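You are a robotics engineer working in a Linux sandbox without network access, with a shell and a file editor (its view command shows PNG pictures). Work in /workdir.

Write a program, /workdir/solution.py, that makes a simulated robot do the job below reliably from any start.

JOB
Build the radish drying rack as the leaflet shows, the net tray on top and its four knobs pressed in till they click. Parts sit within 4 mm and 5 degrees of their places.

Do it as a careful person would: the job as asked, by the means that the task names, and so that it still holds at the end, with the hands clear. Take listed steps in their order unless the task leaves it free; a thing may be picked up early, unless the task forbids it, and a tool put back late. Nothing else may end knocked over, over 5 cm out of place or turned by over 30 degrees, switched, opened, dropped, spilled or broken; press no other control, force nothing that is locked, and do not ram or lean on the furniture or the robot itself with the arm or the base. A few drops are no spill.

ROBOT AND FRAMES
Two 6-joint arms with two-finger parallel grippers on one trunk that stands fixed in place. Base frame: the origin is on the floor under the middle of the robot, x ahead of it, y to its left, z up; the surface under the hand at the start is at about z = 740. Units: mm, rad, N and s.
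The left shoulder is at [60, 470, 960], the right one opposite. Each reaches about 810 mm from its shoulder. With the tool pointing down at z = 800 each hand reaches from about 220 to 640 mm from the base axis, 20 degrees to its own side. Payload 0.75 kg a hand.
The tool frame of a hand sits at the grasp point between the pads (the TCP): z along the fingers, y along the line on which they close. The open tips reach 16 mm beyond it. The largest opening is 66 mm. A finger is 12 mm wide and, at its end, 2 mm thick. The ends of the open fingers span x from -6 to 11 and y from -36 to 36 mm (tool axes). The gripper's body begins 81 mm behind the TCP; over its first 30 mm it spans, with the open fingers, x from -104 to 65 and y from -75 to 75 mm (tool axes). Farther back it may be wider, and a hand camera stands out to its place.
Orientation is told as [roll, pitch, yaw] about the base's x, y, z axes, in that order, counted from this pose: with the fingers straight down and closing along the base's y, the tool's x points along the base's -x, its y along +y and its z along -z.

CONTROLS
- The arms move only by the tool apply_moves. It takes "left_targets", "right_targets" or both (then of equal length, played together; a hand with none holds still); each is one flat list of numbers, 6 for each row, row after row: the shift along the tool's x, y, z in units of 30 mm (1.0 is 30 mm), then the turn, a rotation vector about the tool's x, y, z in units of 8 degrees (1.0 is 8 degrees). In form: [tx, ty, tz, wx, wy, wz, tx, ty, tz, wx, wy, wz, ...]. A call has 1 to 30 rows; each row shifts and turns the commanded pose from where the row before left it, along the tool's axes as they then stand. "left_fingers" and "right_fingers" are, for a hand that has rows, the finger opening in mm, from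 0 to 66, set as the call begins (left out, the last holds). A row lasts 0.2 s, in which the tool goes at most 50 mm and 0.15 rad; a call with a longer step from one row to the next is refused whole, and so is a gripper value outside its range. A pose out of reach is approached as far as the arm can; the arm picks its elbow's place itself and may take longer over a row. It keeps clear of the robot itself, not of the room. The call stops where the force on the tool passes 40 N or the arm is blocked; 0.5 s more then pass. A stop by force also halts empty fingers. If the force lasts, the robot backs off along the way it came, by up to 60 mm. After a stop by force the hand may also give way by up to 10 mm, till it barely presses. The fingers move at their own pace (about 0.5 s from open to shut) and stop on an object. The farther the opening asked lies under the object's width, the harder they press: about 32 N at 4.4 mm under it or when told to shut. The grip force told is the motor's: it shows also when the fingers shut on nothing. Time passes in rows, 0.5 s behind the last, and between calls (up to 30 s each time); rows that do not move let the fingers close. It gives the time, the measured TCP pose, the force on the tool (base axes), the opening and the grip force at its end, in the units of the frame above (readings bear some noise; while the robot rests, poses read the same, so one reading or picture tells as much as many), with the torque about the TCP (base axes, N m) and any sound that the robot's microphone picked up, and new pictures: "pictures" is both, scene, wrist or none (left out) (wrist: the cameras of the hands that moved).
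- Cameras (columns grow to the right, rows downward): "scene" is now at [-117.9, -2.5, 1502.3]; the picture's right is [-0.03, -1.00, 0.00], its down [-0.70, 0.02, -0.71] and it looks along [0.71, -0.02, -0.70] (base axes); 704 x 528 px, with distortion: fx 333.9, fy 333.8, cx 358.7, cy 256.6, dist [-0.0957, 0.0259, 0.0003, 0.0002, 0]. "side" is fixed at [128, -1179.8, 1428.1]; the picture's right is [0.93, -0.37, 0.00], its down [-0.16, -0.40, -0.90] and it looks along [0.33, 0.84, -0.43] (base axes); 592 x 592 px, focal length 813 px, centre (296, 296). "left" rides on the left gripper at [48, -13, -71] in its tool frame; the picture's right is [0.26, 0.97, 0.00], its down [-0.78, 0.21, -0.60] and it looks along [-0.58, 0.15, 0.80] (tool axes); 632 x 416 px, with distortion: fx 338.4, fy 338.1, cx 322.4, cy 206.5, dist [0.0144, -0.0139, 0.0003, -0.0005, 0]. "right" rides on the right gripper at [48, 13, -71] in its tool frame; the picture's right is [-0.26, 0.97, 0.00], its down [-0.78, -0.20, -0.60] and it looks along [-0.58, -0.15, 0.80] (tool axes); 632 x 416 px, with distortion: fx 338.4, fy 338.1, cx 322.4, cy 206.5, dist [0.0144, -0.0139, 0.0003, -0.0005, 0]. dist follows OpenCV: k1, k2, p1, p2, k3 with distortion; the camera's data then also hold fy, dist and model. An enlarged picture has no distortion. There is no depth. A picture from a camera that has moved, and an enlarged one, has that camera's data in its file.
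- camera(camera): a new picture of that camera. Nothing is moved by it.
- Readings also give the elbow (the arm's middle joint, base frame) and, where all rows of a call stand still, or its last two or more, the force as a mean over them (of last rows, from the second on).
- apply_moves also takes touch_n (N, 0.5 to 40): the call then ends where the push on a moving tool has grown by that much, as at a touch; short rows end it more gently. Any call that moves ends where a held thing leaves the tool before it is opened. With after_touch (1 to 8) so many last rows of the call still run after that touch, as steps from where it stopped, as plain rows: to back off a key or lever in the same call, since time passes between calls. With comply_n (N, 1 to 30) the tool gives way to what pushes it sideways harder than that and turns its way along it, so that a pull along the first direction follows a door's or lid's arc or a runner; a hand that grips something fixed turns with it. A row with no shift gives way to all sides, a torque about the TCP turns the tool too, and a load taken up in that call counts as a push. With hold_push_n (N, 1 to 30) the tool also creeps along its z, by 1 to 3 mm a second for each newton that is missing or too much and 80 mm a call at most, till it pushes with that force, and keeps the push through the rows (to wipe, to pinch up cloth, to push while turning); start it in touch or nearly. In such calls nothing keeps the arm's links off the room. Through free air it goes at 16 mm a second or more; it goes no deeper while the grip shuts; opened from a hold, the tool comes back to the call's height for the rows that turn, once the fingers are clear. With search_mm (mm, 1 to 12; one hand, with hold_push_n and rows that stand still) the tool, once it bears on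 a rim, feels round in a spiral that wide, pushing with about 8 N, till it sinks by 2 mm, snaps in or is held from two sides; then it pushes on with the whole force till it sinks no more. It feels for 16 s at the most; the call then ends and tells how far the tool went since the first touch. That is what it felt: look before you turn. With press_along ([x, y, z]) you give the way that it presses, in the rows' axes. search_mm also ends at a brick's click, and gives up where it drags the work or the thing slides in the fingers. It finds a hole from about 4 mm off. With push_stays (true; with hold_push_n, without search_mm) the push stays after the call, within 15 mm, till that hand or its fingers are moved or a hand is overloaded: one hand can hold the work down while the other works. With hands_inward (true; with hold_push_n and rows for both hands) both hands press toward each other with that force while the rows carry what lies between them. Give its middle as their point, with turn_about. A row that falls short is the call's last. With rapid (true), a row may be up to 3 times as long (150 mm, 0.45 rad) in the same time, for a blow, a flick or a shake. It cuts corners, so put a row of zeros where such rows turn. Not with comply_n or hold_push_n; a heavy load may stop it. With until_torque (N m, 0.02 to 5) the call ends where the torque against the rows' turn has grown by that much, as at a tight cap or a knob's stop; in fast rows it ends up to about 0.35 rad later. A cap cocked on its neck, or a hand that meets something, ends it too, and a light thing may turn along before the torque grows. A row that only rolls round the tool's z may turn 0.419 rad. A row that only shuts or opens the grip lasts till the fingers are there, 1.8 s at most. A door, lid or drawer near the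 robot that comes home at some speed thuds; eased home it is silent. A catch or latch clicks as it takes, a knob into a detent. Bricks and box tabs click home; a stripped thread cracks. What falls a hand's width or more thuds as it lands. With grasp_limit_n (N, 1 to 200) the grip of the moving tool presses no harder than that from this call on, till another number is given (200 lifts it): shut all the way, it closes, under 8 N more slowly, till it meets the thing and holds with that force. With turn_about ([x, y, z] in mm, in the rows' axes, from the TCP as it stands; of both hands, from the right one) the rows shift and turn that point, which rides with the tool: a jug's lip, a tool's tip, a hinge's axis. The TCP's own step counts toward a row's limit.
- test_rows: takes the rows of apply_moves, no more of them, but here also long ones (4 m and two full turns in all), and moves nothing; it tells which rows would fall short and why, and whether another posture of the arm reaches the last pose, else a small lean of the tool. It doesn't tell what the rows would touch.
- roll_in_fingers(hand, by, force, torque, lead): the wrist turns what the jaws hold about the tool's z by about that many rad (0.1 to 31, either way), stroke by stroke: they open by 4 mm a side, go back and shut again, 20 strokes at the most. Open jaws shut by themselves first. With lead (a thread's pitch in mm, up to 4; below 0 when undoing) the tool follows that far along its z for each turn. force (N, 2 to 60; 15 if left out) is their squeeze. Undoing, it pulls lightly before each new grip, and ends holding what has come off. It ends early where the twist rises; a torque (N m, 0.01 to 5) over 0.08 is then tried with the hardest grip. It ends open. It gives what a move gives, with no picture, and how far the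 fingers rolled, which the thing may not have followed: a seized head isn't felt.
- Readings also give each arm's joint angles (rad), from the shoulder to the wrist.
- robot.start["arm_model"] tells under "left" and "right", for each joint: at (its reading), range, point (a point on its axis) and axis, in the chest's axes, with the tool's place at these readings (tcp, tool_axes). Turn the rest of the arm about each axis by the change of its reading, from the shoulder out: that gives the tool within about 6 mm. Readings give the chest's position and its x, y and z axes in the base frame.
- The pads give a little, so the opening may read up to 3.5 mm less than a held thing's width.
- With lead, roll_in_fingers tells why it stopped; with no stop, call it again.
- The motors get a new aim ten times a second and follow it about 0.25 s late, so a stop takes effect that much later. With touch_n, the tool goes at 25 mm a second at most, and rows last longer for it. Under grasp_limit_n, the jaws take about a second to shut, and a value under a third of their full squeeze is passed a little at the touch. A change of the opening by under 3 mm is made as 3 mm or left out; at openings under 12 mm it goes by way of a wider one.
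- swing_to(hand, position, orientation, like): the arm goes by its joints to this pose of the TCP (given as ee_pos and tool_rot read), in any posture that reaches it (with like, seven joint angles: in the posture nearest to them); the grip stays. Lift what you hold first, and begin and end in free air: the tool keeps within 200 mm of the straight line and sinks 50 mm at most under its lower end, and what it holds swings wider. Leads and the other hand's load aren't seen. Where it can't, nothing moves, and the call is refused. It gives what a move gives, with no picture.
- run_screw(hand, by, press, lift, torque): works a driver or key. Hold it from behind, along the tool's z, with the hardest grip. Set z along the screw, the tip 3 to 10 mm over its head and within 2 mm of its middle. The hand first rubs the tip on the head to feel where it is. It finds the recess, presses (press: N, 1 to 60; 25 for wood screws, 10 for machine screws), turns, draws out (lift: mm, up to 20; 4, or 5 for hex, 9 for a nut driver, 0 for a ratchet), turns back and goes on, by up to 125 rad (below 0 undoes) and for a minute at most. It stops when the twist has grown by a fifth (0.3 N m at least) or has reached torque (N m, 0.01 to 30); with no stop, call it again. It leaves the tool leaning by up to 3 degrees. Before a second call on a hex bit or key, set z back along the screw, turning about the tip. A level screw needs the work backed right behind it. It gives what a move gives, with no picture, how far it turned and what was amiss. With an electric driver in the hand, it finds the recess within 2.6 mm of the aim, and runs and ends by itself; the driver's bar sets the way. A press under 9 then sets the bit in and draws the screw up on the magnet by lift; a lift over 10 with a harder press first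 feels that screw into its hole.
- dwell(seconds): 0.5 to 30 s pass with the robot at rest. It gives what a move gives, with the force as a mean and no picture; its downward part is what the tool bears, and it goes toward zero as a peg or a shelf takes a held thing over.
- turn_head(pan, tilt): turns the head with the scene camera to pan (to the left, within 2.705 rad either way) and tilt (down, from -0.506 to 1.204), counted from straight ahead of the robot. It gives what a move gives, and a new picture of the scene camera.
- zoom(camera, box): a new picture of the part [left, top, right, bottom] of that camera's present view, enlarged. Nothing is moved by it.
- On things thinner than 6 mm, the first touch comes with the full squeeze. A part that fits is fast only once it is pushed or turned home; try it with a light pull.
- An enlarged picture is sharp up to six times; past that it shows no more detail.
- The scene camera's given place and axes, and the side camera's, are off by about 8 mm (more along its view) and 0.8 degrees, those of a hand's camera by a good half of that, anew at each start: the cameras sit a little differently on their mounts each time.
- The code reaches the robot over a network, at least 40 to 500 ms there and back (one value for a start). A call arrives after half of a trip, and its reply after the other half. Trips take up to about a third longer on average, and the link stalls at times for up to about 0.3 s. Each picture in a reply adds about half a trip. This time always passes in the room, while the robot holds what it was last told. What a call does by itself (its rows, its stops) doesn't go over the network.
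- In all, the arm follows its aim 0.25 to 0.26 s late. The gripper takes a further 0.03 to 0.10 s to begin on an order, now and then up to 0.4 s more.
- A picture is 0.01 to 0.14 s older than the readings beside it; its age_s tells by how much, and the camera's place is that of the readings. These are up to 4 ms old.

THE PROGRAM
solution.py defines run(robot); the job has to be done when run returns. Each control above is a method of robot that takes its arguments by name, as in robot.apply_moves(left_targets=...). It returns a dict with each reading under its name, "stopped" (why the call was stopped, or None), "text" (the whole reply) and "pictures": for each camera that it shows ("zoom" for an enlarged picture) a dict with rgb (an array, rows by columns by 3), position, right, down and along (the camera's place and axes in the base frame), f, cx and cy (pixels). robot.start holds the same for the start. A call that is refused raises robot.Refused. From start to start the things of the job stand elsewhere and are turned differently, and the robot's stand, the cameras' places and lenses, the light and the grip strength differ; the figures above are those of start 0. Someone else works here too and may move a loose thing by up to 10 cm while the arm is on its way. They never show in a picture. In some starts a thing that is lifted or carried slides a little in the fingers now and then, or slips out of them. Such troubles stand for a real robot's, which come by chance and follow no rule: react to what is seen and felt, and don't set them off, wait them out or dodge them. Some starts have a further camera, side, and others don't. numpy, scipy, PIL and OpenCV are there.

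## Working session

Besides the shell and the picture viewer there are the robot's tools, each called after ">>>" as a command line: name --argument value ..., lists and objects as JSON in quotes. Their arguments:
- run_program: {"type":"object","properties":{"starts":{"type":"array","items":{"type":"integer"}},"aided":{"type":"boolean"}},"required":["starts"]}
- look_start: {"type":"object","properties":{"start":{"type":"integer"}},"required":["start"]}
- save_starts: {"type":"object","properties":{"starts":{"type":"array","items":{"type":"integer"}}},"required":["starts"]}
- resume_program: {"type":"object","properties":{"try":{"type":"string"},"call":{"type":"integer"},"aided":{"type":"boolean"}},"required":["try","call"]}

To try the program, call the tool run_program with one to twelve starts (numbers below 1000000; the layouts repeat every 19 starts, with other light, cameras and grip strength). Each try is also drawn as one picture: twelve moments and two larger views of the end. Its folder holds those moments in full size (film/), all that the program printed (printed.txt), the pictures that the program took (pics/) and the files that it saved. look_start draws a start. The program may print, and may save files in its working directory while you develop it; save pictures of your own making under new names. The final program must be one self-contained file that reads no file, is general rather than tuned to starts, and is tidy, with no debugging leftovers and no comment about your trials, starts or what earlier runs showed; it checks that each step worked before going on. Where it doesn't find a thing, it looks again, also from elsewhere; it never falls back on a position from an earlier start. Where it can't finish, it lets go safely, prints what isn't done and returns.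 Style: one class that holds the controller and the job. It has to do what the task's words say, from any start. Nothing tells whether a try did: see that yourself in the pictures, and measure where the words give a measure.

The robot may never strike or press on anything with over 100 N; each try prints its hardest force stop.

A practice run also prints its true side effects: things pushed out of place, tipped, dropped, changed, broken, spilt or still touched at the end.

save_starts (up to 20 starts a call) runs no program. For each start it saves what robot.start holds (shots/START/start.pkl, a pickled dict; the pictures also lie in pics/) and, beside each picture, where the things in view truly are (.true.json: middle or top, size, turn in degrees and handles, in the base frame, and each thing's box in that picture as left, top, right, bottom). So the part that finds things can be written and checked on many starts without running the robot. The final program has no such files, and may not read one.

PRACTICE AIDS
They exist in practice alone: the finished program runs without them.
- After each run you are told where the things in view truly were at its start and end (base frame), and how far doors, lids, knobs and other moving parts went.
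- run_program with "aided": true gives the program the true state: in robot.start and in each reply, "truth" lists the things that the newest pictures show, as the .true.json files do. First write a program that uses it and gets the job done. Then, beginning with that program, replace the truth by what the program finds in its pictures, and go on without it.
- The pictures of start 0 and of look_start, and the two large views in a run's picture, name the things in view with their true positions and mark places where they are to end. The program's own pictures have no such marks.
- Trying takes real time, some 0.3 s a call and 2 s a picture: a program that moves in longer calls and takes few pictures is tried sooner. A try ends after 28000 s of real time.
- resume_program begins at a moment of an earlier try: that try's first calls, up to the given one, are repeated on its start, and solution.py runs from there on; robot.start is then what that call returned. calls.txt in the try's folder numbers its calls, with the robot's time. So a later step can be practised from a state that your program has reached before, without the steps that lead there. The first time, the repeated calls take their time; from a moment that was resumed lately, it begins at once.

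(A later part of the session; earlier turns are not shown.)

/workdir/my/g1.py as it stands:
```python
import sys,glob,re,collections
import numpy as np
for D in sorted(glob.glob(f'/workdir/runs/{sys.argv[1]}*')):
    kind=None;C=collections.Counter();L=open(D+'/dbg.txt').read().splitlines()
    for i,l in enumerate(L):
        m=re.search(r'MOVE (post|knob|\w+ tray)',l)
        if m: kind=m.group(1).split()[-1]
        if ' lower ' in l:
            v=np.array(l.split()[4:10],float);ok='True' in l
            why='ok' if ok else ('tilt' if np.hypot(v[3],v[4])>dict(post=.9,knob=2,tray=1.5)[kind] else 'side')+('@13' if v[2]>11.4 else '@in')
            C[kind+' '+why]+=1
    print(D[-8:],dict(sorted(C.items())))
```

```bash
cd /workdir && ls runs | tail -8; python my/g1.py 063; sed -n 1,200p runs/063_start88/dbg.txt | cut -c1-190
```

```text
061_start80
062_start80
063_start88
063_start89
063_start90
063_start91
063_start92
063_start93
_start88 {'knob ok': 5, 'knob side@in': 9, 'post ok': 8, 'post side@13': 9, 'post side@in': 7, 'post tilt@13': 3, 'post tilt@in': 2, 'tray ok': 2}
_start89 {'knob ok': 3, 'post ok': 7, 'post side@13': 16, 'post side@in': 13, 'post tilt@13': 7, 'post tilt@in': 4, 'tray ok': 1}
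_start90 {'knob ok': 8, 'knob side@in': 10, 'post ok': 8, 'post side@13': 18, 'post side@in': 5, 'post tilt@13': 9, 'post tilt@in': 3, 'tray ok': 2}
_start91 {'knob ok': 3, 'post ok': 9, 'post side@13': 24, 'post side@in': 13, 'post tilt@13': 16, 'post tilt@in': 3, 'tray ok': 1, 'tray side@in': 1}
_start92 {'knob ok': 8, 'knob side@13': 1, 'knob side@in': 3, 'post ok': 8, 'post side@13': 8, 'post side@in': 4, 'post tilt@13': 2, 'post tilt@in': 2, 'tray ok': 2, 'tray tilt@13': 1}
_start93 {'knob ok': 6, 'knob side@in': 16, 'post ok': 8, 'post side@13': 16, 'post side@in': 5, 'post tilt@13': 7, 'post tilt@in': 2, 'tray ok': 2, 'tray side@13': 1, 'tray side@in': 1, 'tray tilt@in': 1}
[10 15s] survey {} net tray 504,-434,0; slatted tray 489,464,0; drip tray 552,53,0; board 507,-171,0; board 471,211,0; knob 308,-11,12; knob 338,-265,12; knob 356,-28,12; knob 655,243,12 bui
[26 71s] calibrated left 7 res 0.4 0.4 0.5 0.1 0.1 0.1 err -0.4 -0.0 -0.2 0.1 1.1 -5.2 | 3.2 -1.4 -0.2 -0.1 0.1 -0.1
[43 126s] calibrated right 7 res 2.2 1.1 0.2 0.2 0.7 0.1 err 1.1 0.3 -0.5 -5.9 -1.3 1.4 | -12.4 4.0 0.0 -0.3 0.1 0.2
[48 133s] survey {} net tray 504,-434,0; slatted tray 489,464,0; drip tray 552,53,0; board 507,-171,0; board 471,211,0; knob 308,-11,12; knob 338,-265,12; knob 356,-28,12; knob 655,243,12 bu
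[48 133s] MOVE knob 355.8 -28.5 751.6 -> 310.0 100.0 751.6 left cost 1.3 tilt-in-hand 90
[51 168s]   look l knob rel -1.7 0.2 0.2 moved -1.6 -0.1 -0.0 a=0.98/84 all=0.98/84 
[52 169s]     square n=1 off -0.0 0.0 -0.1
[56 173s]     settle z=18.4 n=2 off -0.4 0.4 -0.6 F 2.4 -3.4 -1.1
[57 175s]   grip 21.8
[60 178s]     lift n=3 0.9 -1.6 27.3 F 0.1 -0.3 -2.0
[61 179s]   look l   hold 0.4 -0.9 -1.4 0.1 -0.1 0.2 a=0.80/112
[63 186s]   look l   hold 0.1 -0.0 -0.2 0.0 -0.1 0.1 a=0.83/114
[63 186s]     settle z=35.6 n=0 off -0.6 -0.2 1.2 F 0.2 -0.5 0.9
[63 186s]     square n=0 off 0.4 0.1 0.1
[70 193s]     glide n=6 from -0.6 0.7 19.9 to 0.0 0.6 1.2 F -0.5 1.4 5.7
[70 193s]   lower True -1.2 -0.7 -0.0 0.2 -0.0 0.3
[73 197s]   look l knob rel 0.2 -2.7 0.0 moved 0.4 -2.6 0.0 a=0.95/84 all=0.95/84 
[73 197s] BASE 551.6 52.6 740.0 20
[76 238s]   look l drip tray rel 0.2 0.4 1.8 moved -0.1 0.7 0.0 a=0.92/232 all=0.92/232 
[76 238s]     square n=0 off -0.2 -0.4 -0.2
[78 240s]     settle z=29.1 n=0 off 0.4 0.2 0.9 F -4.8 3.8 1.4
[79 241s]   grip 7.7
[83 251s]     settle z=30.1 n=2 off -0.7 -1.4 0.8 F -4.1 4.9 -1.6
[85 254s]   site 480.0 10.0 740.0 75 got 478.9 8.0 740.0 74
[91 262s] survey {} net tray 504,-434,0; slatted tray 489,464,0; drip tray 479,8,0; board 471,211,0; board 507,-171,0; knob 310,96,12; knob 308,-11,12; knob 338,-265,12; knob 655,243,12 buil
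[91 262s] MOVE post 447.0 211.4 756.0 -> 574.4 95.0 772.0 left cost 1.1 tilt-in-hand 18
[93 277s]   look l post rel 0.5 0.4 0.6 moved 0.3 0.5 0.0 a=0.95/77 all=0.86/204 
[93 277s]     square n=0 off 0.1 0.3 -0.0
[98 282s]     settle z=60.4 n=3 off -0.5 0.3 -0.4 F 0.6 -0.6 -0.3
[99 283s]   grip 17.6
[102 287s]     lift n=3 1.9 -0.7 25.1 F 0.7 -0.5 -2.1
[103 287s]   look l   hold 0.2 0.3 -0.3 -0.0 0.1 0.0 a=0.86/119
[105 294s]   look l drip tray rel 0.8 0.5 0.3 moved 0.5 0.6 -0.0 a=0.95/154 all=0.95/154  hold -0.1 -0.0 0.1 -0.0 -0.1 0.0 a=0.90/131
[107 296s]     settle z=44.0 n=2 off 0.7 -0.3 -0.3 F -0.7 1.2 1.0
[107 296s]     square n=0 off -0.2 -0.2 0.1
[110 298s]     glide n=2 from 0.4 0.0 21.5 to 0.7 -0.4 17.2 F -0.5 0.5 1.0
[111 299s]   look l drip tray rel 0.3 -0.2 1.0 moved -0.0 0.1 0.0 a=0.94/154 all=0.94/154  hold 0.0 -0.0 -0.0 0.0 0.1 -0.0 a=0.86/130
[114 302s]     glide n=3 from 0.5 -0.4 16.0 to -1.2 0.7 10.9 F 3.6 -3.0 2.2
[114 302s]   lower False -1.0 0.5 10.8 0.5 0.8 -0.1
[116 304s]     lift n=2 0.6 -0.4 12.1 F -3.7 2.2 -1.1
[118 306s]   look l drip tray rel 0.5 -0.1 -0.2 moved 0.2 0.0 0.0 a=0.95/153 all=0.95/153  hold -0.0 0.0 0.1 -0.0 -0.1 0.0 a=0.89/131
[118 306s]     settle z=44.0 n=0 off -0.6 -0.2 2.0 F 5.7 -4.3 -0.7
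[119 307s]     square n=1 off 0.1 0.2 0.1
[121 309s]     glide n=1 from -1.0 0.1 17.6 to 0.2 -0.7 16.5 F -4.3 3.4 0.1
[122 310s]   look l drip tray rel -0.2 0.0 -0.0 moved -0.2 -0.1 -0.0 a=0.95/155 all=0.95/155  hold -0.0 -0.0 0.0 0.0 -0.0 -0.0 a=0.83/132
[125 313s]     glide n=3 from 0.6 -0.9 16.4 to -1.0 0.3 11.7 F 2.0 -1.5 0.6
[125 313s]   lower False -1.0 0.3 11.7 0.2 0.2 -0.4
[127 315s]     lift n=2 0.6 -0.0 12.4 F -2.8 1.8 -0.9
[129 317s]   look l drip tray rel 0.5 -0.6 -0.5 moved 0.2 -0.0 0.0 a=0.94/155 all=0.94/155  hold -0.0 0.0 0.0 -0.0 -0.0 0.0 a=0.91/132
[129 317s]     settle z=44.0 n=0 off -0.3 0.6 -0.0 F 5.7 -4.5 -1.2
[129 317s]     square n=0 off -0.2 -0.1 -0.0
[132 320s]     glide n=2 from 0.4 0.1 21.1 to -1.0 -0.2 15.4 F 4.3 -3.8 0.2
[133 320s]   look l drip tray rel -0.0 0.0 0.1 moved -0.1 0.0 -0.0 a=0.95/151 all=0.95/151  hold 0.0 -0.0 -0.0 -0.0 0.0 0.0 a=0.87/128
[135 323s]     glide n=2 from -0.9 -0.2 15.4 to 0.9 -1.8 15.2 F 3.1 -2.1 0.1
[135 323s]   lower False 0.8 -1.7 15.2 -0.4 -0.7 -0.0
[137 325s]     lift n=2 1.6 -0.5 14.3 F -3.5 1.4 -0.5
[139 327s]   look l drip tray rel 0.1 -0.1 0.4 moved 0.0 -0.1 0.0 a=0.91/95 all=0.91/95  hold -0.0 0.0 0.0 -0.0 -0.0 0.0 a=0.88/132
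[141 329s]     settle z=44.0 n=2 off -0.0 -0.5 -0.5 F -4.4 3.4 -1.2
[141 329s]     square n=0 off -0.1 -0.0 0.2
[144 332s]     glide n=2 from -0.5 -0.6 21.3 to 0.3 -0.9 18.2 F -2.2 0.9 0.2
[145 333s]   look l drip tray rel -0.2 0.4 0.3 moved -0.2 0.3 -0.0 a=0.84/101 all=0.84/101  hold 0.0 -0.0 -0.0 0.0 0.0 -0.0 a=0.85/131
[146 334s]     glide n=1 from 0.4 -1.1 17.9 to -1.7 0.4 12.8 F 2.6 -3.0 0.2
[146 334s]   lower False -1.5 0.7 12.8 0.5 0.4 -0.2
[148 336s]     lift n=2 0.4 0.4 8.9 F -2.4 2.7 -0.5
[150 338s]   look l drip tray rel 0.2 0.1 -0.3 moved 0.1 0.0 0.0 a=0.95/157 all=0.95/157  hold -0.0 0.0 0.0 -0.0 -0.0 0.0 a=0.87/132
[151 340s]     settle z=44.0 n=1 off 0.0 -0.1 0.3 F 5.5 -4.1 -0.5
[151 340s]     square n=0 off -0.1 0.2 0.3
[153 342s]     glide n=1 from -0.5 0.6 19.4 to -1.5 0.9 15.7 F 4.5 -2.8 -1.3
[154 342s]   look l drip tray rel -0.2 -0.2 -0.3 moved -0.2 -0.1 -0.0 a=0.95/150 all=0.95/150  hold 0.0 -0.0 0.0 0.0 0.0 -0.0 a=0.86/130
[156 344s]     glide n=2 from -1.2 0.9 15.9 to -0.7 0.8 11.4 F 4.9 -3.5 -0.7
[156 344s]   lower False -0.8 0.8 11.4 -0.2 -0.4 -0.3
[159 347s]     lift n=3 -0.6 0.4 10.8 F -0.1 0.1 -1.4
[161 350s]   look l drip tray rel 0.2 0.1 -0.2 moved 0.2 0.1 0.0 a=0.93/181 all=0.93/181  hold -0.0 0.0 0.0 -0.0 -0.0 0.0 a=0.86/132
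[162 351s]     settle z=44.0 n=1 off -0.2 -0.4 -0.4 F -4.5 3.6 0.4
[162 351s]     square n=0 off -0.1 0.0 0.2
[165 354s]     glide n=2 from -0.1 0.2 21.7 to -0.1 0.3 16.2 F -3.4 2.3 0.3
[166 354s]   look l drip tray rel 0.0 -0.0 -0.1 moved 0.0 0.0 0.0 a=0.93/173 all=0.93/173  hold 0.0 -0.0 0.0 0.0 -0.0 -0.0 a=0.86/132
[168 356s]     glide n=2 from -0.1 0.4 16.2 to 0.8 -0.2 14.8 F -3.0 2.1 0.8
[171 359s]     glide n=3 from 0.8 -0.2 14.8 to 2.3 -1.2 10.9 F -4.1 2.9 3.5
[171 359s]   lower False 2.5 -0.5 10.8 0.1 0.1 -0.1
[173 362s]     lift n=2 0.1 0.6 10.6 F -2.3 1.9 -1.9
[173 362s] !!! the post does not go into its place < leave<leave<move<move<fill_corner<advance<advance
[179 371s] survey {} net tray 504,-434,0; slatted tray 489,464,0; drip tray 480,7,0; board 472,211,0; board 507,-171,0; knob 310,96,12; knob 308,-11,12; knob 338,-265,12; knob 655,243,12 bui
[179 371s] MOVE post 531.1 749.3 1011.7 -> 576.0 94.1 772.0 left cost 0.9 tilt-in-hand 18
[182 386s]   look l drip tray rel 0.8 0.7 -0.1 moved 0.7 0.7 -0.0 a=0.92/184 all=0.92/184  hold -0.1 -0.0 -0.1 -0.1 0.0 0.1 a=0.84/133
[184 389s]     settle z=44.0 n=2 off 0.9 0.7 1.5 F -3.1 1.9 0.8
[185 390s]     square n=1 off -0.1 -0.4 -0.1
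[188 392s]     glide n=2 from 1.1 0.3 22.8 to 0.0 0.8 15.8 F 1.6 -0.1 -0.1
[189 393s]   look l drip tray rel -0.3 -0.2 0.4 moved -0.5 -0.1 -0.0 a=0.91/174 all=0.91/174  hold 0.1 -0.0 -0.0 0.0 0.2 -0.1 a=0.83/132
[191 395s]     glide n=2 from 0.2 1.1 15.4 to -0.0 0.3 11.6 F 1.5 -0.2 0.7
[194 398s]     glide n=3 from -0.0 0.3 11.6 to -0.4 0.3 6.1 F 1.3 -0.5 0.7
[196 399s]     glide n=1 from -1.5 1.0 2.2 to -1.1 0.6 2.2 F 0.8 0.6 1.1
[197 401s]     bear post went -1.4 1.3 -8.0 F 3.4 -2.3 2.7 t1 z802 sway  -> t2 z801 sway 
[198 404s]     STROKE went 1.3 -0.9 -5.6 F -0.6 0.7 3.0 t2 z801 sway  -> t0 z801 sway 
[198 404s]   lower True -0.9 0.5 -11.5 -0.1 0.0 0.5
[201 408s]   look l post rel -0.1 -0.4 -0.0 moved -0.4 -0.1 0.1 a=0.83/101 all=0.90/257 
[201 408s]   left OK 109.6 -68.1 32.1 tilt 0.7
[201 408s] MOVE post 495.8 210.2 756.0 -> 445.3 133.0 772.0 left cost 0.8 tilt-in-hand 18
[203 413s]   look l post rel 0.5 0.4 0.6 moved 0.4 0.4 -0.0 a=0.99/76 all=0.81/238 
[203 413s]     square n=0 off 0.2 0.3 0.2
[208 418s]     settle z=60.4 n=3 off -0.1 -0.1 -0.2 F 1.1 0.2 1.3
[209 420s]   grip 17.6
[212 423s]     lift n=3 -0.6 0.5 23.7 F 1.4 -0.5 -2.4
[213 424s]   look l   hold 0.2 -0.3 -0.5 0.0 0.3 -0.0 a=0.90/122
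[215 427s]   look l drip tray rel 0.5 -0.1 0.6 moved 0.2 0.2 0.0 a=0.94/199 all=0.94/199  hold 0.0 0.0 -0.0 -0.0 -0.0 0.1 a=0.81/106
[217 429s]     settle z=44.0 n=2 off -0.4 1.0 -2.4 F 0.0 0.4 0.8
[217 429s]     square n=0 off -0.3 0.2 0.2
[220 432s]     glide n=2 from -0.7 1.1 19.8 to -0.1 0.7 16.7 F -0.2 0.4 0.7
[221 432s]   look l drip tray rel 0.1 -0.2 0.7 moved -0.1 -0.1 -0.0 a=0.91/195 all=0.91/195  hold 0.0 -0.0 0.0 0.0 0.0 -0.0 a=0.82/106
[224 435s]     glide n=3 from -0.3 0.8 16.2 to -0.8 0.8 13.5 F -0.6 0.8 1.3
[224 435s]   lower False -1.0 0.5 13.5 0.3 0.1 -0.2
[226 437s]     lift n=2 1.0 -1.5 12.1 F 2.6 -1.1 -1.6
[228 439s]   look l drip tray rel 0.4 -0.4 0.3 moved 0.3 -0.1 0.0 a=0.93/204 all=0.93/204  hold -0.0 -0.0 -0.0 -0.0 -0.0 0.1 a=0.85/104
[228 439s]     settle z=44.0 n=0 off -0.0 -0.6 2.3 F 3.2 -2.0 -1.1
[228 439s]     square n=0 off 0.1 0.2 -0.2
[231 442s]     glide n=2 from 0.1 -0.9 21.1 to -0.2 1.1 16.6 F 0.3 0.8 1.4
[232 443s]   look l drip tray rel -0.1 -0.1 0.8 moved -0.3 0.1 -0.0 a=0.93/194 all=0.93/194  hold 0.0 -0.0 0.0 0.0 0.0 -0.0 a=0.73/108
[235 446s]     glide n=3 from -0.2 1.2 16.1 to -0.6 1.5 11.7 F -0.6 0.6 1.5
[235 446s]   lower False -1.2 1.4 11.7 -0.6 -1.2 0.2
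[237 448s]     lift n=2 0.0 -0.7 13.5 F 2.9 -1.8 -1.3
[239 451s]   look l drip tray rel 0.3 0.1 0.4 moved 0.2 0.1 0.0 a=0.93/121 all=0.95/152  hold -0.0 -0.0 0.1 0.0 -0.1 -0.0 a=0.86/117
[240 452s]     settle z=44.0 n=1 off 0.2 0.2 -0.8 F 0.1 -1.0 -0.1
[240 452s]     square n=0 off -0.1 0.1 -0.3
[243 454s]     glide n=2 from -0.3 0.8 20.1 to -0.1 0.2 15.8 F 0.4 0.6 0.5
[244 455s]   look l drip tray rel 0.2 -0.3 0.5 moved 0.0 -0.2 0.0 a=0.93/150 all=0.95/183  hold 0.0 -0.0 -0.0 0.0 0.0 -0.0 a=0.84/112
[246 457s]     glide n=2 from -0.1 0.5 15.4 to 0.0 0.7 12.8 F 0.2 -0.2 1.0
[249 460s]     glide n=3 from 0.0 0.7 12.8 to 0.1 0.2 7.4 F -0.9 0.4 4.2
[249 460s]   lower False 0.0 0.3 7.4 -0.1 -0.3 0.0
[252 463s]     lift n=3 0.4 -0.9 17.7 F 0.2 -0.3 -2.8
[254 470s]   look l drip tray rel 0.1 -0.3 0.9 moved -0.2 0.1 -0.0 a=0.90/273 all=0.88/309  hold 0.0 -0.0 0.0 0.1 -0.1 -0.1 a=0.85/96
[254 470s]     settle z=44.0 n=0 off -0.4 -0.6 -1.0 F -0.1 -0.4 1.0
[254 470s]     square n=0 off 0.1 -0.4 0.2
[257 473s]     glide n=2 from -0.1 -0.1 21.3 to -0.3 0.5 15.9 F -0.2 0.5 1.2
[258 474s]   look l drip tray rel 0.2 0.1 0.5 moved 0.1 0.3 -0.0 a=0.89/265 all=0.88/294  hold 0.0 -0.0 -0.1 0.0 0.0 -0.0 a=0.85/99
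[260 476s]     glide n=2 from -0.6 0.5 15.6 to -1.7 1.4 11.4 F -0.7 0.6 1.3
[260 476s]   lower False -1.9 -0.8 11.4 -0.4 0.5 -0.0
[262 478s]     lift n=2 -0.2 -0.7 10.6 F 1.1 -0.1 -2.1
[264 481s]   look l drip tray rel 0.0 -0.4 0.8 moved -0.2 -0.3 0.0 a=0.94/200 all=0.94/200  hold -0.1 0.0 -0.0 -0.0 0.0 0.1 a=0.85/127
[264 481s]     settle z=44.0 n=0 off 0.3 -0.1 -0.0 F -3.5 1.5 0.0
[264 481s]     square n=0 off -0.1 0.1 0.1
[267 484s]     glide n=2 from -0.2 0.2 20.5 to 1.0 -0.3 17.8 F -1.1 0.1 0.4
[268 484s]   look l drip tray rel 0.0 0.2 -0.1 moved 0.1 0.2 -0.0 a=0.95/204 all=0.95/204  hold -0.0 -0.0 0.1 0.0 0.0 -0.0 a=0.84/125
[271 487s]     glide n=3 from 1.0 -0.4 17.9 to -1.4 1.1 11.6 F 1.4 -0.7 1.0
[271 487s]   lower False -1.0 -1.4 11.6 -0.1 0.1 -0.1
[273 489s]     lift n=2 0.2 0.1 10.9 F -1.1 0.8 -1.5
[276 500s]   look l drip tray rel 0.3 -0.2 0.9 moved 0.1 0.1 0.0 a=0.92/122 all=0.92/122  hold 0.0 -0.0 0.0 -0.0 0.0 0.0 a=0.79/119
[278 502s]     settle z=44.0 n=2 off -0.5 1.0 -2.8 F -0.7 0.2 1.1
[278 502s]     square n=0 off -0.0 -0.3 0.2
[281 504s]     glide n=2 from -0.9 1.0 18.8 to -0.5 0.9 16.6 F 0.7 0.6 0.6
[282 505s]   look l drip tray rel -0.4 -0.1 0.4 moved -0.4 -0.1 -0.0 a=0.89/113 all=0.89/113  hold 0.0 -0.0 0.0 -0.0 0.0 0.0 a=0.75/119
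[285 508s]     glide n=3 from -0.3 0.9 16.3 to -0.0 1.0 13.2 F 0.1 -1.5 0.4
[285 508s]   lower False 0.5 0.8 13.2 0.5 0.3 -0.3
[287 510s]     lift n=2 0.4 0.0 11.5 F 0.0 -0.5 -1.7
[287 510s] !!! the post does not go into its place < leave<leave<move<move<fill_corner<advance<advance
[293 519s] survey {} net tray 504,-434,0; slatted tray 489,464,0; drip tray 480,8,0; board 473,210,0; board 507,-171,0; knob 310,96,12; knob 308,-11,12; knob 338,-265,12; knob 655,243,12 bui
[293 519s] MOVE post 470.4 772.8 1010.2 -> 445.1 132.1 772.0 left cost 0.5 tilt-in-hand 18
[296 536s]   look l drip tray rel 0.5 0.7 1.0 moved -0.1 0.9 -0.0 a=0.91/270 all=0.90/308  hold 0.0 0.0 0.0 0.0 -0.0 -0.0 a=0.81/101
[296 536s]     settle z=44.0 n=0 off -0.4 0.3 1.5 F 0.4 -0.2 1.1
[297 537s]     square n=1 off 0.0 0.2 0.1
[300 540s]     glide n=2 from -0.5 -0.8 19.7 to -0.0 0.6 16.4 F -0.3 0.3 0.1
[301 541s]   look l drip tray rel 0.4 -0.4 1.0 moved 0.4 0.1 -0.0 a=0.91/264 all=0.90/294  hold 0.0 -0.0 -0.0 -0.0 0.0 0.0 a=0.87/100
[303 543s]     glide n=2 from -0.4 0.9 15.8 to 0.4 0.7 13.2 F 0.4 -0.3 1.5
[303 543s]   lower False -0.4 0.6 13.2 0.3 -0.0 -0.1
[305 545s]     lift n=2 0.2 0.6 11.0 F 0.4 0.0 -2.1
[307 547s]   look l drip tray rel 0.3 -0.3 0.7 moved 0.2 0.1 -0.0 a=0.92/267 all=0.89/303  hold -0.0 -0.0 0.0 -0.0 -0.0 -0.0 a=0.84/101
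[307 547s]     settle z=44.0 n=0 off -0.1 0.4 0.8 F 3.4 -2.6 -1.5
[307 547s]     square n=0 off -0.3 0.0 0.1
[310 550s]     glide n=2 from 0.2 -0.2 21.9 to 0.3 -0.6 17.3 F 0.3 0.0 0.0
[311 551s]   look l drip tray rel -0.2 -0.1 0.2 moved -0.3 0.1 -0.0 a=0.91/272 all=0.89/304  hold 0.0 -0.0 -0.0 0.0 0.0 -0.0 a=0.85/96
[314 554s]     glide n=3 from 0.5 -0.5 17.2 to -1.1 0.3 12.5 F 0.8 -0.3 0.7
[314 554s]   lower False -1.0 -1.0 12.5 0.8 -1.0 -0.3
[316 556s]     lift n=2 -0.6 -0.0 10.5 F 0.3 0.2 -2.1
[319 566s]   look l drip tray rel 0.6 -0.3 1.1 moved 0.2 -0.1 0.0 a=0.95/164 all=0.95/164  hold -0.0 -0.0 -0.0 -0.1 0.0 0.1 a=0.82/109
[321 568s]     settle z=44.0 n=2 off -1.1 -0.0 -2.4 F 0.8 -0.4 1.0
[321 568s]     square n=0 off -0.1 -0.0 -0.2
[324 570s]     glide n=2 from -1.1 -0.3 19.2 to 1.2 0.6 16.8 F 0.2 0.1 0.1
[325 571s]   look l drip tray rel 0.0 -0.3 1.4 moved -0.3 0.0 -0.0 a=0.90/149 all=0.90/149  hold -0.0 0.0 0.0 -0.0 0.0 0.0 a=0.79/107
[327 573s]     glide n=2 from 1.1 0.8 15.6 to 0.6 -0.2 13.1 F 0.5 0.0 0.5
[330 576s]     glide n=3 from 0.6 -0.2 13.1 to 0.6 -0.9 9.6 F -1.7 1.3 5.8
[330 576s]   lower False -0.2 -1.1 9.6 -0.0 -0.1 0.1
[332 578s]     lift n=2 0.6 -0.7 11.5 F -0.6 0.3 -1.6
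[334 584s]   look l drip tray rel 0.5 -0.6 0.7 moved 0.3 -0.2 0.0 a=0.91/202 all=0.91/202  hold 0.0 0.0 -0.1 -0.1 0.1 0.1 a=0.79/105
[336 586s]     settle z=44.0 n=2 off 0.4 -0.5 0.7 F -2.2 2.1 0.3
[337 588s]     square n=1 off -0.3 -0.3 0.0
[340 590s]     glide n=2 from -0.1 0.1 22.2 to 0.9 0.5 16.3 F 0.3 -0.4 1.5
[341 591s]   look l drip tray rel 0.3 0.4 0.4 moved -0.2 0.4 -0.0 a=0.90/198 all=0.90/198  hold 0.0 -0.0 -0.0 0.0 0.1 -0.0 a=0.75/108
[344 594s]     glide n=3 from 0.6 0.2 16.1 to 0.2 0.3 13.0 F 0.0 -0.4 1.6
[347 596s]     glide n=3 from 0.2 0.3 13.0 to -0.6 0.5 6.6 F -0.5 -0.1 0.6
[350 599s]     glide n=2 from -0.6 0.6 5.7 to -0.6 0.7 1.4 F 0.3 0.1 1.4
[351 601s]     bear post went -0.1 -0.2 -2.1 F 0.4 -1.1 3.0 t1 z802 sway 0 -> t0 z801 sway 0
[352 603s]     STROKE went -0.7 -0.3 -13.3 F -0.4 -0.5 3.8 t0 z801 sway 0 -> t0 z801 sway 0
[352 603s]   lower True -0.9 -0.4 -14.1 -0.0 -0.0 0.5
[355 607s]   look l post rel -0.6 -0.4 0.3 moved -0.7 -0.3 0.2 a=0.72/79 all=0.91/379 
[355 607s]   left OK 109.9 68.2 32.2 tilt 0.0
[355 607s] MOVE post 483.7 -164.6 756.0 -> 514.8 -115.8 772.0 right cost 0.9 tilt-in-hand 18
[358 620s]   look r post rel 0.9 0.6 1.0 moved 0.6 0.4 -0.0 a=0.93/72 all=0.96/181 
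[358 620s]     square n=0 off 0.1 0.8 -0.4
[362 625s]     settle z=60.4 n=2 off 0.3 -0.4 -0.7 F -1.9 -1.5 -0.2
[363 626s]   grip 17.6
[366 629s]     lift n=3 1.2 0.7 25.4 F -0.1 0.5 -2.3
```

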